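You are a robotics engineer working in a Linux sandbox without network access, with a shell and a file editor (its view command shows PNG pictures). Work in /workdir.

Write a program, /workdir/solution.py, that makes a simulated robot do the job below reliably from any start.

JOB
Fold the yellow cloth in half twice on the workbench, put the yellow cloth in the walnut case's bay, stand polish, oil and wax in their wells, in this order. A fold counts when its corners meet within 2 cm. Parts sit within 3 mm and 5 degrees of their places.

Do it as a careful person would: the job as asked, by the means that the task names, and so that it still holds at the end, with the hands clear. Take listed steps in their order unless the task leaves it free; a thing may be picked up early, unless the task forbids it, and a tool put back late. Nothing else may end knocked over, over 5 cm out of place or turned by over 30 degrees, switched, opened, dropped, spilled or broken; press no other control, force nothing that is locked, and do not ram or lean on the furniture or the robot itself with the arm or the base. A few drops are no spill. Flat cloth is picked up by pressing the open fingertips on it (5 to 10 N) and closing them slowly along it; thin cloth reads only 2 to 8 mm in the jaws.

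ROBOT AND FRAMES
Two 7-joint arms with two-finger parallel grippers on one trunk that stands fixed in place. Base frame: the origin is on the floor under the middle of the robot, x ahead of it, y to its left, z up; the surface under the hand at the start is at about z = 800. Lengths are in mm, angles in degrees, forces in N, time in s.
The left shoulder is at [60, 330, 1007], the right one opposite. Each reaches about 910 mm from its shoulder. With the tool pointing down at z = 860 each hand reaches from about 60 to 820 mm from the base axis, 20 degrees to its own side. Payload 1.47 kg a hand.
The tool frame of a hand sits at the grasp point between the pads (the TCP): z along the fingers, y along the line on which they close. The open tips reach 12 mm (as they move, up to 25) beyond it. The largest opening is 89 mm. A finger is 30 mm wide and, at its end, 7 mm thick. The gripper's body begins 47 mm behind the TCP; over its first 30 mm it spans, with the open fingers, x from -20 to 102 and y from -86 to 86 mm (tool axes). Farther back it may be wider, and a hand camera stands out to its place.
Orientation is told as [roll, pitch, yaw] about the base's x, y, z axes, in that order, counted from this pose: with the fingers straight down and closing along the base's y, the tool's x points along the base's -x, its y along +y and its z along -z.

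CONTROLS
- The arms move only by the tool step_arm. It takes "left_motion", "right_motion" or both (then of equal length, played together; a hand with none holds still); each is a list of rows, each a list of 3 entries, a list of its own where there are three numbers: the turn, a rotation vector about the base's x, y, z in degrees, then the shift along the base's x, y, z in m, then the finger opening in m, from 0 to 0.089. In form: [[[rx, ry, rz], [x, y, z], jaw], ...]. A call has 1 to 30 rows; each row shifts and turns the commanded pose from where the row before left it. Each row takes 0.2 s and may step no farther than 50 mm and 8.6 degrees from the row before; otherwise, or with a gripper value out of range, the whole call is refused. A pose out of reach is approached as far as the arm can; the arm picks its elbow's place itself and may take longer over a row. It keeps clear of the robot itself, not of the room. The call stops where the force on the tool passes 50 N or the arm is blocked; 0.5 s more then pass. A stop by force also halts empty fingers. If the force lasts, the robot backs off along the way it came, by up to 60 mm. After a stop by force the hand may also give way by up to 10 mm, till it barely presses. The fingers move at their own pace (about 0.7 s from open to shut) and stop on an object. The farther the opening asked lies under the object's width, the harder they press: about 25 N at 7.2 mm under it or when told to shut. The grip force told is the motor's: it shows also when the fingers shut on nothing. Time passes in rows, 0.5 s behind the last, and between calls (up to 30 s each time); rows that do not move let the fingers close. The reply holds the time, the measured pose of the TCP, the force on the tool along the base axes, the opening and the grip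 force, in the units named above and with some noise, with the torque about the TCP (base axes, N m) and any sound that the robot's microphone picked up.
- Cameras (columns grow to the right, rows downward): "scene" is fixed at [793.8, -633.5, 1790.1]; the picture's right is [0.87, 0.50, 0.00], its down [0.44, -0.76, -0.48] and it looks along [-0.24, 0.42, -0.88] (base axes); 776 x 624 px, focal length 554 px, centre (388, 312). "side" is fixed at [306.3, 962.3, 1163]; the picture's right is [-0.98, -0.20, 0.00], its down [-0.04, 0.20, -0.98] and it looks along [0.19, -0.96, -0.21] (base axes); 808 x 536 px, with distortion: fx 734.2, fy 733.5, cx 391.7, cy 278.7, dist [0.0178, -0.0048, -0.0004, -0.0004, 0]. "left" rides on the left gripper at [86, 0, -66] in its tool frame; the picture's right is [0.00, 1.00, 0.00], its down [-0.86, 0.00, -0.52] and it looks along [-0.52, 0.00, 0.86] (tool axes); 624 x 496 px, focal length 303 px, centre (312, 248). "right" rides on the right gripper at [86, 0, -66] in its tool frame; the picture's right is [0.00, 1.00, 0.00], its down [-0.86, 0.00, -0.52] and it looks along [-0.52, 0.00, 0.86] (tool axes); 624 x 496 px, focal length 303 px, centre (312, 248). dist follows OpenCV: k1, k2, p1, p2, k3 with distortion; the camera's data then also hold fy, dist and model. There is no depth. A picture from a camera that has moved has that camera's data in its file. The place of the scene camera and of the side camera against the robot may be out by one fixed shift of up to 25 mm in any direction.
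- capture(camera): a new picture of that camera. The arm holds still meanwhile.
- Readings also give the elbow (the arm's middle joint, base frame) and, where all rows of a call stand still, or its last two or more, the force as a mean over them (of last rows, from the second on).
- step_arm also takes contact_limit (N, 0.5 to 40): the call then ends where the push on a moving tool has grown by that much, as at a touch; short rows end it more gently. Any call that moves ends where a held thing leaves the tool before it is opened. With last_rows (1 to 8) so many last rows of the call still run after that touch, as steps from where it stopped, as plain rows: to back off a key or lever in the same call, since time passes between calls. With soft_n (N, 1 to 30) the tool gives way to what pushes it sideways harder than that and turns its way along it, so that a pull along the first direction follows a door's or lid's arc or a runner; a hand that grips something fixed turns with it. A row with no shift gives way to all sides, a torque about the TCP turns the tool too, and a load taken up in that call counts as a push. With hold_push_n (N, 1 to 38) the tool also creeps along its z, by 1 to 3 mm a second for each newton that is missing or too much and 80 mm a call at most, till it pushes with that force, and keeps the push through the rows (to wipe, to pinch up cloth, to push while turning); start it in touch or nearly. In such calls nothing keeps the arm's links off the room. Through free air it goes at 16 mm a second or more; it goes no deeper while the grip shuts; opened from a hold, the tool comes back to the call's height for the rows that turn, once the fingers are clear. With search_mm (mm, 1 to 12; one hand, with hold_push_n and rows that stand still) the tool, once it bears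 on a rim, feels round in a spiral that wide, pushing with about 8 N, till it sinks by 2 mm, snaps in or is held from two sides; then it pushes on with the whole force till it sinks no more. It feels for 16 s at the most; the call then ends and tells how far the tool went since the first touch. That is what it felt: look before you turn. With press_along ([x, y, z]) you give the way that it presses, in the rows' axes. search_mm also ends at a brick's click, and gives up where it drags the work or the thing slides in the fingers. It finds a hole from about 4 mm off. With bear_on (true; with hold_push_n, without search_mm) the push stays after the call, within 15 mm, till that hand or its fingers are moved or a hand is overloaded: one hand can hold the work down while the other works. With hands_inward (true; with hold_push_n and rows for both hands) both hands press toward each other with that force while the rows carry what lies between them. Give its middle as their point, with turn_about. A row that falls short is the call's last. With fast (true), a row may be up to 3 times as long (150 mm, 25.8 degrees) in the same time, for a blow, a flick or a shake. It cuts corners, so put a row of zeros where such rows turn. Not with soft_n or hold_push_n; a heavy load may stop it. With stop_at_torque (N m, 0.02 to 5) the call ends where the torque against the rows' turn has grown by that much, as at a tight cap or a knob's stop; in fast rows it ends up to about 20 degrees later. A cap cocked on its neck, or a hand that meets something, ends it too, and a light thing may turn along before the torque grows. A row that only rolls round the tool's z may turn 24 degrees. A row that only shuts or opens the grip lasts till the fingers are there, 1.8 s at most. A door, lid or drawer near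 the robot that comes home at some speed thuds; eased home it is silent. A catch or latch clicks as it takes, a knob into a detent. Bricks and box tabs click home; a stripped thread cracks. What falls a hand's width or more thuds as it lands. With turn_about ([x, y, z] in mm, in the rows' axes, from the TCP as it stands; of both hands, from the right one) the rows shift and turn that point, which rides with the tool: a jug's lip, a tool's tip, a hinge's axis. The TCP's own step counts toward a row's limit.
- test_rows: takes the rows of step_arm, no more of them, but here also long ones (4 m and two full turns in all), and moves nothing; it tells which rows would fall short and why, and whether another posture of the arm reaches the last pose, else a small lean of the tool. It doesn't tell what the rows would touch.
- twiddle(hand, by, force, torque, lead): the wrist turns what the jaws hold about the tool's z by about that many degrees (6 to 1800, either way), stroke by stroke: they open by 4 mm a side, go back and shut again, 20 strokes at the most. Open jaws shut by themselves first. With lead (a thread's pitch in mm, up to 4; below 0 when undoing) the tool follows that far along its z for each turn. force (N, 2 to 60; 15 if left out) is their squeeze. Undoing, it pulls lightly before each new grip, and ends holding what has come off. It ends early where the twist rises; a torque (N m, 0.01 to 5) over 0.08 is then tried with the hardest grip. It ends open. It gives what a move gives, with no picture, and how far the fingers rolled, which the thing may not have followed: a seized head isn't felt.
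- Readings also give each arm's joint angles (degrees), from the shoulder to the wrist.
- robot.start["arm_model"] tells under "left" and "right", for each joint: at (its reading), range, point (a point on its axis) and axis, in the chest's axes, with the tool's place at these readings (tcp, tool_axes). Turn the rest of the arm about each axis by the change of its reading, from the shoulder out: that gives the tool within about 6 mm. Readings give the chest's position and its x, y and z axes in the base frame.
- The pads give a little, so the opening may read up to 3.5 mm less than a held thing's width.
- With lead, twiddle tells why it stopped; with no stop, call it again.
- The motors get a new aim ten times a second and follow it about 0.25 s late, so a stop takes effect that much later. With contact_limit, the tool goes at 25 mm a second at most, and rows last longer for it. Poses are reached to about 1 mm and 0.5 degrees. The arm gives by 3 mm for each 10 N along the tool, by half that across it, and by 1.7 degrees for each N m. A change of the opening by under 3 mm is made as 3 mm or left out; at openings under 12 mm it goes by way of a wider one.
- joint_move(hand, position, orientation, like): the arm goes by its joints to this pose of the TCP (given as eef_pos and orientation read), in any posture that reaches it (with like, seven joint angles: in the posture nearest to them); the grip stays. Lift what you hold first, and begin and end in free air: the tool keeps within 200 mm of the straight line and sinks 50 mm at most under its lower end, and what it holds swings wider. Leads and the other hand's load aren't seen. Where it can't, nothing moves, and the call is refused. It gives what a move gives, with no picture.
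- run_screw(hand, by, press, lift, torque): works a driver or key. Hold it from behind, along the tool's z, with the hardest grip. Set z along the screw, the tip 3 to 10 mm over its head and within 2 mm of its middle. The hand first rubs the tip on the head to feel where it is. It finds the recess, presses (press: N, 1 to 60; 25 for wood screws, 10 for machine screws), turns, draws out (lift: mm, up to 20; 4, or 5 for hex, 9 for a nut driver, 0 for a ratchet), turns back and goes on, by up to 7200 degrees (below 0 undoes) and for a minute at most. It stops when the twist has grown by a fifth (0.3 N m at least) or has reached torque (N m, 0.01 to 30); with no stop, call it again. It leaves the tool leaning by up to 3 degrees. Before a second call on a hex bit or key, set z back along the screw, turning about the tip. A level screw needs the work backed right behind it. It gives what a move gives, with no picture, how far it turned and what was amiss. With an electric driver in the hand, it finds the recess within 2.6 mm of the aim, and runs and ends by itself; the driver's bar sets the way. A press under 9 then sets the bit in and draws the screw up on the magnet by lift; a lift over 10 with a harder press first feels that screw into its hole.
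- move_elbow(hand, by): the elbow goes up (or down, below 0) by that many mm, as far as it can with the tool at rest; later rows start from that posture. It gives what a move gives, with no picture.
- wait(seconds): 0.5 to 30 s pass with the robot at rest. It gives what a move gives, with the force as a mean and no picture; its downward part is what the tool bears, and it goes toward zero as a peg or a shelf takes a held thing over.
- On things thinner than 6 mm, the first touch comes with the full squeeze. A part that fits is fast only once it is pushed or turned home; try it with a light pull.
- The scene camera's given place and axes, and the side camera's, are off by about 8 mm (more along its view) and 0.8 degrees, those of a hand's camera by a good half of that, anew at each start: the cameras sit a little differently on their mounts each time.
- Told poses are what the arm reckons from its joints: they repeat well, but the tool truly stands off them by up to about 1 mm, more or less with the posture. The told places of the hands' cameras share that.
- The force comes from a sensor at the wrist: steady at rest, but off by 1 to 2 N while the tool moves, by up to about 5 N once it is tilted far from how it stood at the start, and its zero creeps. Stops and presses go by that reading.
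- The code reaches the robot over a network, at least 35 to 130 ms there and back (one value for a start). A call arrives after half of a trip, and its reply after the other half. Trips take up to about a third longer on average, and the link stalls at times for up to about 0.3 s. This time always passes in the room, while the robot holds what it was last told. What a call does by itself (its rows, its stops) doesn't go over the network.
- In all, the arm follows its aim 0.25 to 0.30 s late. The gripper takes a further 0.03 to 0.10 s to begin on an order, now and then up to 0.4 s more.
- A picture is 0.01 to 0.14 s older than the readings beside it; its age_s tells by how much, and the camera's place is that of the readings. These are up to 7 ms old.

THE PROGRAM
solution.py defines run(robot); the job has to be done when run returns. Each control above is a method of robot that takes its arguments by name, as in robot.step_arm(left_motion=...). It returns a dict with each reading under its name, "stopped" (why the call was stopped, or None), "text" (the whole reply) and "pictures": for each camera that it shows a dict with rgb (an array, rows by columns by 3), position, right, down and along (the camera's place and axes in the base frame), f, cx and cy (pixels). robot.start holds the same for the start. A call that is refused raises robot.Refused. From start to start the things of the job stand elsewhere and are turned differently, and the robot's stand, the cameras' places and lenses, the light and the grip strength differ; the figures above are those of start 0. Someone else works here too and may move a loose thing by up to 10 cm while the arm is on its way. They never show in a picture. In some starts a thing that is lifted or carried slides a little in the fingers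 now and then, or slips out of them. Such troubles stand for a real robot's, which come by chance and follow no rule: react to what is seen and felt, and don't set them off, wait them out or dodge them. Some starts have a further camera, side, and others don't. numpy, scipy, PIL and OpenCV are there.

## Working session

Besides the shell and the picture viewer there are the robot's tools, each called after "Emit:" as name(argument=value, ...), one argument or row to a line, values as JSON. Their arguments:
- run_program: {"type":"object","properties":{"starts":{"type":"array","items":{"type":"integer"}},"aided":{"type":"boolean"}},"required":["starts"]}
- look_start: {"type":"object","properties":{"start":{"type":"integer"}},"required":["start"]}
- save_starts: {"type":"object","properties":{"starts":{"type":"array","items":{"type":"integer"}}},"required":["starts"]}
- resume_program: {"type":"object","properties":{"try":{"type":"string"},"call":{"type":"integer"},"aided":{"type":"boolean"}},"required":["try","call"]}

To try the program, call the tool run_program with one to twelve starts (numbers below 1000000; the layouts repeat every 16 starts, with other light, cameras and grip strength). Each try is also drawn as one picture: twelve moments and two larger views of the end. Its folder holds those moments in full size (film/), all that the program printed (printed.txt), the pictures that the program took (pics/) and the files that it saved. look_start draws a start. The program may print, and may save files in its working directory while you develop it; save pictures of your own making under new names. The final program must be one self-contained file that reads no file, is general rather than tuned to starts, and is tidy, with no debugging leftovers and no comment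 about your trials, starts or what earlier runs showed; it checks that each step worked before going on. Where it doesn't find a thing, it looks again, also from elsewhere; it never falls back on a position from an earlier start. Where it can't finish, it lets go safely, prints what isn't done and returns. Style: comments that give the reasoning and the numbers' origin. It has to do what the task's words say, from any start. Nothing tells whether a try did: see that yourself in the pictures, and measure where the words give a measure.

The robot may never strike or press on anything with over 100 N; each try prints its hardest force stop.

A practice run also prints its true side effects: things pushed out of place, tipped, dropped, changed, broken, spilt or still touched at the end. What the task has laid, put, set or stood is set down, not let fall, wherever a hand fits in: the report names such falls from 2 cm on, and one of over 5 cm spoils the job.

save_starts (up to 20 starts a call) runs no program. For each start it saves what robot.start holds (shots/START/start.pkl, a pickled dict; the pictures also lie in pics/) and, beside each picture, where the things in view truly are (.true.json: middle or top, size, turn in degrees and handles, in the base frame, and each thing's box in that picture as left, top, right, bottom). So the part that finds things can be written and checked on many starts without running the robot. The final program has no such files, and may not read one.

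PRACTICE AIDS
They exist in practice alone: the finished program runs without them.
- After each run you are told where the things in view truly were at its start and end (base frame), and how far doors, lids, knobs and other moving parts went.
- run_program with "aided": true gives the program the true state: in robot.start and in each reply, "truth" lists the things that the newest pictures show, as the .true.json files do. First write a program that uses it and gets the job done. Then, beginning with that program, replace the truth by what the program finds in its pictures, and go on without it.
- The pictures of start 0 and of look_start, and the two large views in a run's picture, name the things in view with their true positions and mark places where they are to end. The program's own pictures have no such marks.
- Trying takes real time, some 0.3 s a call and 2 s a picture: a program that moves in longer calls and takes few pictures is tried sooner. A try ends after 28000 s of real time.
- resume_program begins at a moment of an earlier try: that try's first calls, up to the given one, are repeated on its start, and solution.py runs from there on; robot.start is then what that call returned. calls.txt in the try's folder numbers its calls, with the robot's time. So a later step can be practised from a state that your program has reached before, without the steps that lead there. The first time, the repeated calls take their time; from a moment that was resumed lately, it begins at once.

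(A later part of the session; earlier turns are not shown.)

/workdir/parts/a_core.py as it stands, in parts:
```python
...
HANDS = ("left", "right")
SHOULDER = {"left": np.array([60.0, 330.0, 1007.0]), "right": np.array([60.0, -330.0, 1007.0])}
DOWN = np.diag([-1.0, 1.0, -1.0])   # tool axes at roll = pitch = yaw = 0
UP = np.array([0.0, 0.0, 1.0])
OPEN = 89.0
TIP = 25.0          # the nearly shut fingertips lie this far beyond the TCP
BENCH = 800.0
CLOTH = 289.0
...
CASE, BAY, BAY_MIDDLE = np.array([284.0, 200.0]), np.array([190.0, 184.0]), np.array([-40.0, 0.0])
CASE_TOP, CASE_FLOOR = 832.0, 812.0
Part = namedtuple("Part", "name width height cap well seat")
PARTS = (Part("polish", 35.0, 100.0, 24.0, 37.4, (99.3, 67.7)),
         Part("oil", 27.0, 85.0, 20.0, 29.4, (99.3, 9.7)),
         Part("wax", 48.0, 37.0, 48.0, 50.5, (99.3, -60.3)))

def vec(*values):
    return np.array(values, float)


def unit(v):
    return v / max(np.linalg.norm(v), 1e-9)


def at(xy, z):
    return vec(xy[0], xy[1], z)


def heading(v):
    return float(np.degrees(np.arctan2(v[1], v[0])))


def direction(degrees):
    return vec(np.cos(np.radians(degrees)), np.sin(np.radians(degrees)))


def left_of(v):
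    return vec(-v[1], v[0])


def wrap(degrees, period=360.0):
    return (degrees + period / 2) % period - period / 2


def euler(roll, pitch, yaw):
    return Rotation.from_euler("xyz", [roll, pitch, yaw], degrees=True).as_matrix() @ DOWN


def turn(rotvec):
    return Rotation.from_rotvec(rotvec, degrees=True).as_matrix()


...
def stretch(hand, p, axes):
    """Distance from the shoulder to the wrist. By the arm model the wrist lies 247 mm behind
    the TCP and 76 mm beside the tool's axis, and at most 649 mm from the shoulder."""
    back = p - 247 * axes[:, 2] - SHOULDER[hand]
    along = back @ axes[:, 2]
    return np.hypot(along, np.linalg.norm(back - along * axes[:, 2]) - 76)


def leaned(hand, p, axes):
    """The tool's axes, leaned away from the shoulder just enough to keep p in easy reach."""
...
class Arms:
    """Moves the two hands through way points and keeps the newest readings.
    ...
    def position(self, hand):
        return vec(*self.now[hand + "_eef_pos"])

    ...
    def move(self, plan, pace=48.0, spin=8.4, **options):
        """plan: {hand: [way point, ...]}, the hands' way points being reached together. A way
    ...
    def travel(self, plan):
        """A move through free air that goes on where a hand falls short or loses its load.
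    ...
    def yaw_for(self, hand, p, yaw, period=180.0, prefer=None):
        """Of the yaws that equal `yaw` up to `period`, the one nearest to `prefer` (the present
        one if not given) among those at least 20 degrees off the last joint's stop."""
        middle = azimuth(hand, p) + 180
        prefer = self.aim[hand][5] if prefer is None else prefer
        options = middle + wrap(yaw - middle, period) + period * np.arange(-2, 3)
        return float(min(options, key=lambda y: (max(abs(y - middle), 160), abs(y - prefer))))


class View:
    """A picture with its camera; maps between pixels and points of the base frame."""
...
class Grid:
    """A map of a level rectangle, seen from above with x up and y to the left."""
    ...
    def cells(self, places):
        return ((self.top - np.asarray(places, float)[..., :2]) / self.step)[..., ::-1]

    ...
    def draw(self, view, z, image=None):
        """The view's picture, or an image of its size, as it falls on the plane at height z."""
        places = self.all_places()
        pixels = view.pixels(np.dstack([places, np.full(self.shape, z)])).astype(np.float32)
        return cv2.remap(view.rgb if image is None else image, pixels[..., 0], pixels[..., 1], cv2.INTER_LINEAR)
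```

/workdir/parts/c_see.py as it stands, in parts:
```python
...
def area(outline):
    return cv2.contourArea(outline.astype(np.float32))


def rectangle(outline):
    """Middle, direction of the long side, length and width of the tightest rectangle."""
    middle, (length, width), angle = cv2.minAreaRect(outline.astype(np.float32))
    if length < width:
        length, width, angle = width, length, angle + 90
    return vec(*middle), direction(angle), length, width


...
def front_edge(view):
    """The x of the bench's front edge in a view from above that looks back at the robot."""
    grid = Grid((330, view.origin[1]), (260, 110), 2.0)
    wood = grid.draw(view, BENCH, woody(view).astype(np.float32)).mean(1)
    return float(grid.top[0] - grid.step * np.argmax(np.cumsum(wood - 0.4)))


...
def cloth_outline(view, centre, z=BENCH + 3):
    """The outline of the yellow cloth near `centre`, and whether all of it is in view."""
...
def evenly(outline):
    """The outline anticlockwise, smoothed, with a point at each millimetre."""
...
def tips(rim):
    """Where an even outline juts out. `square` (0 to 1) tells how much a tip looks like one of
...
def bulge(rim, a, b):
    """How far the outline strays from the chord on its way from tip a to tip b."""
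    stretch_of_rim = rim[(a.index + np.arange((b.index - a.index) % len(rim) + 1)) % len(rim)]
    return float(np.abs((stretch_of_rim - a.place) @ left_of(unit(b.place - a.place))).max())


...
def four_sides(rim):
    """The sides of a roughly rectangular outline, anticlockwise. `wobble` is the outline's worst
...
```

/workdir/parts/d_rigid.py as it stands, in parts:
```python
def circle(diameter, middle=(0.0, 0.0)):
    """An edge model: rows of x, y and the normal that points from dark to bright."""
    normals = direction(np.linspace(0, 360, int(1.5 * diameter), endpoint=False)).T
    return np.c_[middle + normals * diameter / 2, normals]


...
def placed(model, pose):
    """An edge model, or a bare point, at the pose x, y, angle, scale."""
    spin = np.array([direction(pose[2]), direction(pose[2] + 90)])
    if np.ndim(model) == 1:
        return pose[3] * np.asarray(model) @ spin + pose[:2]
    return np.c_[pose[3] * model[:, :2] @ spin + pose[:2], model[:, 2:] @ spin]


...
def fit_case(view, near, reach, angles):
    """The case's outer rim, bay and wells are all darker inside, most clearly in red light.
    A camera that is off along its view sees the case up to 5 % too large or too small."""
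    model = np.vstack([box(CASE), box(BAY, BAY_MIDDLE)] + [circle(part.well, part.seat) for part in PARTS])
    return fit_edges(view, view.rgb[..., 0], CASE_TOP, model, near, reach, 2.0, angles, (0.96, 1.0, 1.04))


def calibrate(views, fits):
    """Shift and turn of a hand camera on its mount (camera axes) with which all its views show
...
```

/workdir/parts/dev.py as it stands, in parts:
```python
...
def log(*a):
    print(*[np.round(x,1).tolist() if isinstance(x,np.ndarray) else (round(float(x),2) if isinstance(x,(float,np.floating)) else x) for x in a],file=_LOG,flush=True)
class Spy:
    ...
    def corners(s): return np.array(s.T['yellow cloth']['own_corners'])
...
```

View /workdir/v/a.png

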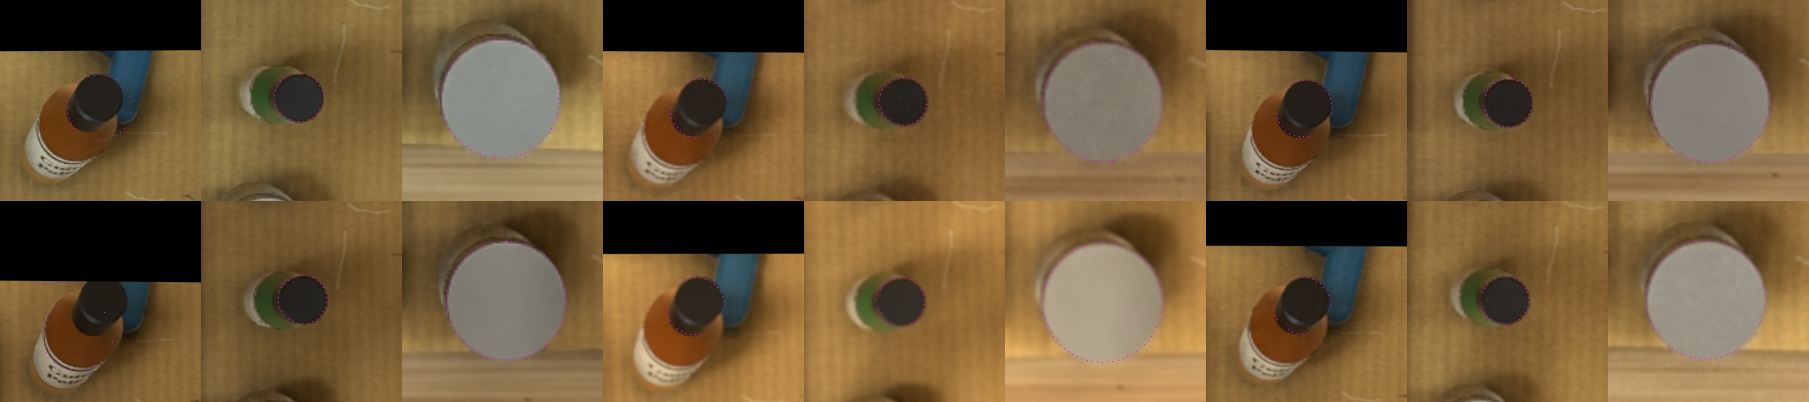

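```bash
cd /workdir && sed -i 's/Part("polish", 35.0, 100.0, 24.0/Part("polish", 35.0, 100.0, 19.3/; s/Part("oil", 27.0, 85.0, 20.0/Part("oil", 27.0, 85.0, 19.3/; s/Part("wax", 48.0, 37.0, 48.0/Part("wax", 48.0, 37.0, 47.3/' parts/a_core.py && cat > parts/e_shop.py <<'E'


class Unfinished(Exception):
    """A step could not be done; the message tells which."""


def eye(hand, target, distance, yaw=180.0):
    """The way point from which a hand's camera looks at `target` from as nearly straight above
    as the arm reaches. The part of its picture that the fingers leave free is centred 17 degrees
    off the tool's axis."""
    out = unit((target - SHOULDER[hand])[:2])
    for tilt in range(0, 61, 3):
        axes = turn(vec(out[1], -out[0], 0) * tilt) @ euler(0, 17, yaw)
        p = target - axes @ (CAMERA + distance * vec(-np.sin(np.radians(17)), 0, np.cos(np.radians(17))))
        if stretch(hand, p, axes) < 625:
            break
    roll, pitch, turned = Rotation.from_matrix(axes @ DOWN).as_euler("xyz", degrees=True)
    return dict(p=p, roll=roll, pitch=pitch, yaw=yaw + wrap(turned - yaw), jaw=OPEN)


class Shop:
    """The arms, the hand cameras, and what they have found out about the bench and the case."""

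    def __init__(self, robot):
        self.robot, self.arms = robot, Arms(robot)
        self.mounts = {hand: np.zeros(6) for hand in HANDS}
        self.case = self.front = None

    def view(self, hand):
        return View(self.robot.capture(camera=hand)["pictures"][hand], self.mounts[hand])

    def aside(self, hand, y):
        """A way point that keeps a hand out of the other one's way while that works at y."""
        y = max(y + 330, 200) if hand == "left" else np.clip(y - 450, -450, -200)
        return dict(p=vec(330, y, 1080), roll=0, pitch=0, yaw=self.arms.yaw_for(hand, (330, y), 0, 1))

    def look(self, hand, target, distance, yaw=180.0):
        other = HANDS[hand == "left"]
        plan = {hand: [eye(hand, target, distance, yaw)], other: [self.aside(other, target[1])]}
        self.arms.travel(plan)
        return self.view(hand)

    def survey(self):
        """Finds the case, calibrates the right camera on it, and finds the bench's front edge."""
        # The right hand first comes in toward the trunk, clear of the machines on the bench.
        x, y, z = self.arms.position("right")
        self.arms.travel({"right": [dict(p=vec(min(x, 330), y, max(z, 1080)))]})
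        for y in (-220, -380, 0, 200):
            view = self.look("right", vec(560, y, CASE_TOP), 430)
            fit = fit_case(view, (600, y), 230, np.arange(-120, -59, 3))
            if fit.share > 0.5:
                break
        else:
            raise Unfinished("the walnut case was not found")
        # Other yaws tell the mount's offsets from the case's place, other heights its tilt, and
        # other standpoints its roll.
        views, fits, pose = [view], [fit], fit.pose
        for spot, distance, yaw in (((-30, -50), 300, 90), ((-30, 50), 300, 270), ((60, 0), 260, 180)):
            view = self.look("right", at(placed(spot, pose), CASE_TOP), distance, yaw)
            fit = fit_case(view, pose, 110, pose[2] + np.arange(-6, 7, 2))
            if fit.share > 0.3 and np.linalg.norm(fit.pose[:2] - pose[:2]) < 20:
                views.append(view)
                fits.append(fit)
        self.mounts["right"], self.case = calibrate(views, fits)
        self.front = front_edge(View(views[0].picture, self.mounts["right"]))
        log('survey', len(views), self.mounts['right'], self.case, self.front, [round(f.share, 2) for f in fits])  #D
E
cat > parts/f_cloth.py <<'E'


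class Folder:
    """Spreads the cloth, folds it twice and draws it into the bay."""
    HELD = 0.9          # a pleat of one layer reads 1.9 mm in the jaws, empty jaws about 0

    def __init__(self, shop):
        self.shop, self.arms = shop, shop.arms
        # The cloth is worked on left of the case, as near the robot's middle as there is room.
        self.edge = shop.case[1] + CASE[0] / 2
        self.spot = vec(shop.front + 190, max(self.edge + 215, 0))
        self.place = self.spot + vec(170, 200)

    def outline(self, distance=480):
        """The cloth's whole outline, seen from above where it was last known to be."""
        looks = [self.place] + [self.spot + vec(100, y) for y in (0, 300, -300)]
        for _ in range(7):
            if not looks:
                break
            target = looks.pop(0)
            hand = "left" if target[1] > self.spot[1] + 120 else "right"
            view = self.shop.look(hand, at(target, BENCH), distance)
            found, whole = cloth_outline(view, target)
            if found is not None:
                self.place = rectangle(found)[0]
                if whole:
                    shot(view, found)  #D
                    return evenly(found)
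                looks.insert(0, self.place)
            distance = max(distance, 520)
        raise Unfinished("the cloth was not found")

    def pinch(self, spots, yaws, width, push=6):
        """Presses the open fingertips on the cloth and shuts them. Tells which hands hold it."""
        arms, plan = self.arms, {}
        for hand, spot in spots.items():
            axes = leaned(hand, at(spot, BENCH + TIP), euler(0, 0, yaws[hand]))
            plan[hand] = [dict(p=at(spot - TIP * axes[:2, 2], 890), roll=0, pitch=0, yaw=yaws[hand], jaw=width)]
        for hand in set(HANDS) - set(spots):
            plan[hand] = [self.shop.aside(hand, self.spot[1] - 100)]
        if not arms.travel(plan):
            return []
        arms.move({hand: [dict(z=836, pace=28)] for hand in spots})
        arms.move({hand: [dict(rows=6)] for hand in spots}, hold_push_n=push)
        arms.move({hand: [dict(jaw=0, rows=2)] for hand in spots}, hold_push_n=push)
        arms.move({hand: [dict(z=842)] for hand in spots})
        return [hand for hand in spots if arms.width(hand) > self.HELD]

    def let_go(self, hands):
        self.arms.move({hand: [dict(jaw=36), dict(z=self.arms.aim[hand][2] + 75, pace=38)] for hand in hands})

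    def swing(self, middle, line, z):
        """Way points that bring both hands up to z, then about `middle`, with the line from the
        right hand to the left one headed `line`. They keep their distance and turn with it."""
        left, right = (self.arms.aim[hand] for hand in HANDS)
        start, between = (left[:2] + right[:2]) / 2, left[:2] - right[:2]
        angle, half = line - heading(between), np.linalg.norm(between) / 2
        legs = 1 + int(abs(angle) / 15)
        plan = {}
        for hand, sign in zip(HANDS, (1, -1)):
            plan[hand] = [dict(z=z, pace=40)] + [
                dict(p=at(start + (middle - start) * t + sign * half * direction(heading(between) + angle * t), z),
                     yaw=self.arms.aim[hand][5] + angle * t, pace=40) for t in np.arange(1, legs + 1) / legs]
        return plan

    def lay(self, hands, toward, length, run):
        """Lays down what hangs `length` long from the fingertips while the hands go `run` along
        `toward`. The hem is drawn along as it touches, so that it trails and is not tucked under."""
        rest = BENCH + TIP
        spare = run - length
        way = ((0.6 * spare + 15, length - 20), (run - 35, 30), (run, 8))
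        self.arms.travel({hand: [dict(rows=2)] + [dict(p=at(self.arms.aim[hand][:2] + toward * s, rest + h), pace=27)
                                                  for s, h in way] for hand in hands})

    def hang(self, tip):
        """Hangs the cloth from one tip and lays it down at full length: its own corners then jut out."""
        spot = tip.place + tip.inward * 27
        yaw = self.arms.yaw_for("left", spot, heading(tip.inward) + 90, prefer=150)
        if not self.pinch({"left": spot}, {"left": yaw}, 44):
            self.let_go(["left"])
            return []
        toward = direction(80)
        start = self.spot - toward * 235
        self.arms.travel({"left": [dict(z=1050), dict(p=at(start, 1225), yaw=170)]})
        self.lay(["left"], toward, 370, 430)
        self.let_go(["left"])
        self.place = self.spot
        return [self.arms.aim["left"][:2].copy()]

    def shake_out(self, rim, left, right, hem):
        """Lifts the cloth by two tips, pulls it taut between them and lays it down."""
        line = unit(left.place - right.place)
        outward = left_of(line) * np.sign((left.place - rim.mean(0)) @ left_of(line))
        if hem:
            width, inset = V['hem']
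            spots = {"left": left.place - line * 18 - outward * inset, "right": right.place + line * 18 - outward * inset}
        else:
            width, spots = 36, {"left": left.place + left.inward * 33, "right": right.place + right.inward * 33}
        yaws = {hand: self.arms.yaw_for(hand, spots[hand], heading(line), prefer=heading(line) + flip)
                for hand, flip in zip(HANDS, (180, 0))}
        if len(self.pinch(spots, yaws, width)) < 2:
            self.let_go(HANDS)
            return []
        # The side that was lifted leads, so the cloth keeps its face and its hem is not turned over.
        toward = vec(np.sign(outward @ left_of(line)) * -1, 0)
        length, run = (272, 330 if toward[0] > 0 else 380) if hem else (300, 345 if toward[0] > 0 else 400)
        end = self.spot + toward * 135
        self.arms.travel(self.swing(end - toward * run, 90, BENCH + TIP + length + 25))
        slack = (CLOTH + 5 - self.arms.aim["left"][1] + self.arms.aim["right"][1]) / 2
        if not hem and slack > 0:
            self.arms.move({hand: [dict(p=self.arms.aim[hand][:3] + vec(0, sign * slack, 0), pace=10)]
                            for hand, sign in zip(HANDS, (1, -1))}, contact_limit=3)
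            self.arms.move({hand: [dict(p=self.arms.aim[hand][:3] - vec(0, sign * 4, 0))]
                            for hand, sign in zip(HANDS, (1, -1))})
        self.lay(HANDS, toward, length, run)
        self.let_go(HANDS)
        self.place = self.spot
        return [self.arms.aim[hand][:2].copy() for hand in HANDS]

    def best_pair(self, rim, found, held):
        """The two tips most likely to be neighbouring corners of the cloth: score, left tip,
        right tip, and whether a whole straight hem lies between them."""
        pairs = [(0.0, None, None, False)]
        for left, right in itertools.combinations(sorted(found, key=lambda tip: -tip.place[1]), 2):
            span = np.linalg.norm(left.place - right.place)
            if not 175 < span < CLOTH + 20:
                continue
            off = min(bulge(rim, left, right), bulge(rim, right, left))
            hem = span > 265 and off < 14 and min(left.square, right.square) > 0.3
            # What hung lowest is most often a corner, and lies farthest from where the hands let go.
            trailing = sum(min([250] + [np.linalg.norm(tip.place - p) for p in held]) for tip in (left, right)) / 500
            strain = sum(max(stretch(hand, at(tip.place, BENCH + TIP), DOWN) - 630, 0)
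                         for hand, tip in zip(HANDS, (left, right)))
            score = (left.square + right.square + 0.6 * hem + 0.8 * trailing + span / 600
                     - off / 150 - strain / 60)
            pairs.append((score, left, right, hem))
        return max(pairs, key=lambda pair: pair[0])

    def spread(self):
        """Lifts and lays the cloth until it lies flat. Gives its four sides and the place of the
        hem that was held last, which keeps a low ridge."""
        held = []
        for attempt in range(14):
            rim = self.outline()
            found, sides = tips(rim), four_sides(rim)
            if len(held) == 2 and sides:
                short = CLOTH - min(np.linalg.norm(side.end - side.start) for side in sides)
                log('flat?', area(rim) / CLOTH ** 2, [int(np.linalg.norm(s.end - s.start)) for s in sides], [int(s.wobble) for s in sides], [int(s.blunt[0]) for s in sides])  #D
                if (area(rim) > 0.9 * CLOTH ** 2 and short < 20 + attempt
                        and max(max(side.blunt) for side in sides) < 9 + attempt):
                    return sides, np.mean(held, 0)
            score, left, right, hem = self.best_pair(rim, found, held)
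            log('pair', score, hem, [(t.place.astype(int).tolist(), round(t.square, 1)) for t in (left, right) if t])  #D
            if score > 1.5 and area(rim) > 0.3 * CLOTH ** 2:
                held = self.shake_out(rim, left, right, hem)
            else:
                middle = rim.mean(0)
                held = self.hang(max(found, key=lambda tip: tip.square + np.linalg.norm(tip.place - middle) / 200
                                     + min([250] + [np.linalg.norm(tip.place - p) for p in held]) / 300
                                     + np.random.rand() / 3))
        raise Unfinished("the cloth could not be spread")

    def fold_once(self, sides, ridge):
        """Lifts the cloth along its middle line, parallel to the ridged hem, so that both halves
        hang, and lays them down together after a quarter turn, the long way running from the robot."""
        k = int(np.argmax([(side.start + side.end - 2 * ridge) @ side.outward for side in sides]))
        width, inset = V['m1']
        spots = []
        for side, corner in ((sides[(k + 1) % 4], sides[k].end), (sides[k - 1], sides[k].start)):
            other = side.start + side.end - corner
            # Most of what the ridge takes up comes out again as it hangs.
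            half = (0.7 * CLOTH + 0.3 * np.linalg.norm(other - corner)) / 2
            spots.append(corner + unit(other - corner) * half - side.outward * inset)
        spots = dict(zip(HANDS, sorted(spots, key=lambda spot: -spot[1])))
        yaw = heading(spots["left"] - spots["right"])
        if len(self.pinch(spots, dict.fromkeys(HANDS, yaw), width)) < 2:
            self.let_go(HANDS)
            return False
        end = vec(self.shop.front + 180, max(self.edge + 60, -40))
        self.arms.travel(self.swing(end + vec(0, 220), 180, 985))
        self.lay(HANDS, vec(0, -1), 130, 220)
        self.let_go(HANDS)
        self.place = end + vec(0, 60)
        return True

    def fold_again(self, sides):
        """The same across the folded cloth; it is laid down before the bay, the new fold toward it."""
        free, spine = (max(sides, key=lambda side: sign * side.outward[1]) for sign in (1, -1))
        width, inset, push = V['m2']
        spots = {"left": (free.start + free.end) / 2 - free.outward * inset,
                 "right": (spine.start + spine.end) / 2 - spine.outward * 17}
        line = heading(spots["left"] - spots["right"])
        held = self.pinch(spots, {"left": line + 180, "right": line}, width, push)
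        if len(held) < 2:
            self.let_go(HANDS)
            return False
        toward = direction(self.shop.case[2] + 90)
        bay = placed(BAY_MIDDLE, self.shop.case)
        end = bay - toward * (bay[0] - self.shop.front - 190)
        self.arms.travel(self.swing(end - toward * 190, heading(toward) + 90, 985))
        self.lay(HANDS, toward, 128, 190)
        self.let_go(HANDS)
        self.place = end - toward * 60
        return True
E
cat > parts/dev2.py <<'E'
_SHOTS=[0]; SPY=[None]
def shot(view,found,z=803):
    G=Grid(rectangle(found)[0],215); im=G.draw(view,z)[:,:,::-1].copy()
    try:
        C=SPY[0].corners()
        for i,q in enumerate(C): cv2.putText(im,str(i),tuple(G.cells(q).astype(int)+[3,-3]),0,0.6,(255,0,0),2); cv2.circle(im,tuple(G.cells(q).astype(int)),2,(255,0,0),-1)
        log('  dist',*['%d%d:%d'%(i,j,np.linalg.norm(C[i]-C[j])) for i in range(4) for j in range(i) if np.linalg.norm(C[i]-C[j])<110])
    except KeyError: pass
    cv2.putText(im,'#%d'%SPY[0].n,(5,425),0,0.7,(255,255,255),2)
    cv2.imwrite('L%02d.png'%_SHOTS[0],im); _SHOTS[0]+=1
def variants(robot,**options):
    import zlib
    rng=np.random.default_rng(zlib.crc32(robot.start['pictures']['scene']['rgb'].tobytes()))
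    V.update({k:v[rng.integers(len(v))] for k,v in options.items()}); log('V',V)
V={}
E
cat > x1.py <<'E'
def run(robot):
    robot=SPY[0]=Spy(robot)
    variants(robot,hem=[(40,17),(30,12),(28,21)],m1=[(36,24),(44,20),(28,22)],m2=[(44,17,6),(44,9,8),(36,17,8)])
    shop=Shop(robot); shop.survey(); f=Folder(shop)
    try:
        if f.fold_once(*f.spread()):
            log('FOLD1'); sides=four_sides(f.outline(380))
            if f.fold_again(sides):
                log('FOLD2'); f.outline(300)
    except Unfinished as e: log('unfinished',e)
E
python3 - <<'E'
s=open('/workdir/parts/a_core.py').read()
s=s.replace("OPEN = 89.0\n","CAMERA = np.array([86.0, 0.0, -66.0])\nOPEN = 89.0\n")
s=s.replace("options = middle + wrap(yaw - middle, period) + period * np.arange(-2, 3)","options = middle + wrap(yaw - middle, period) + period * np.arange(-360 // period, 360 // period + 1)")
open('/workdir/parts/a_core.py','w').write(s)
E
cat > mk.sh <<'E'
#!/bin/bash
# mk.sh experiment.py ["extra code"]
( cat parts/a_core.py parts/dev.py parts/dev2.py parts/c_see.py parts/d_rigid.py parts/e_shop.py parts/f_cloth.py parts/g_*.py 2>/dev/null; echo "$2"; cat $1 ) > solution.py; python3 -m pyflakes solution.py 2>/dev/null | grep -v imported; python3 -c "import ast;ast.parse(open('solution.py').read())"
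E
./mk.sh x1.py
```

```text
(no output)
```

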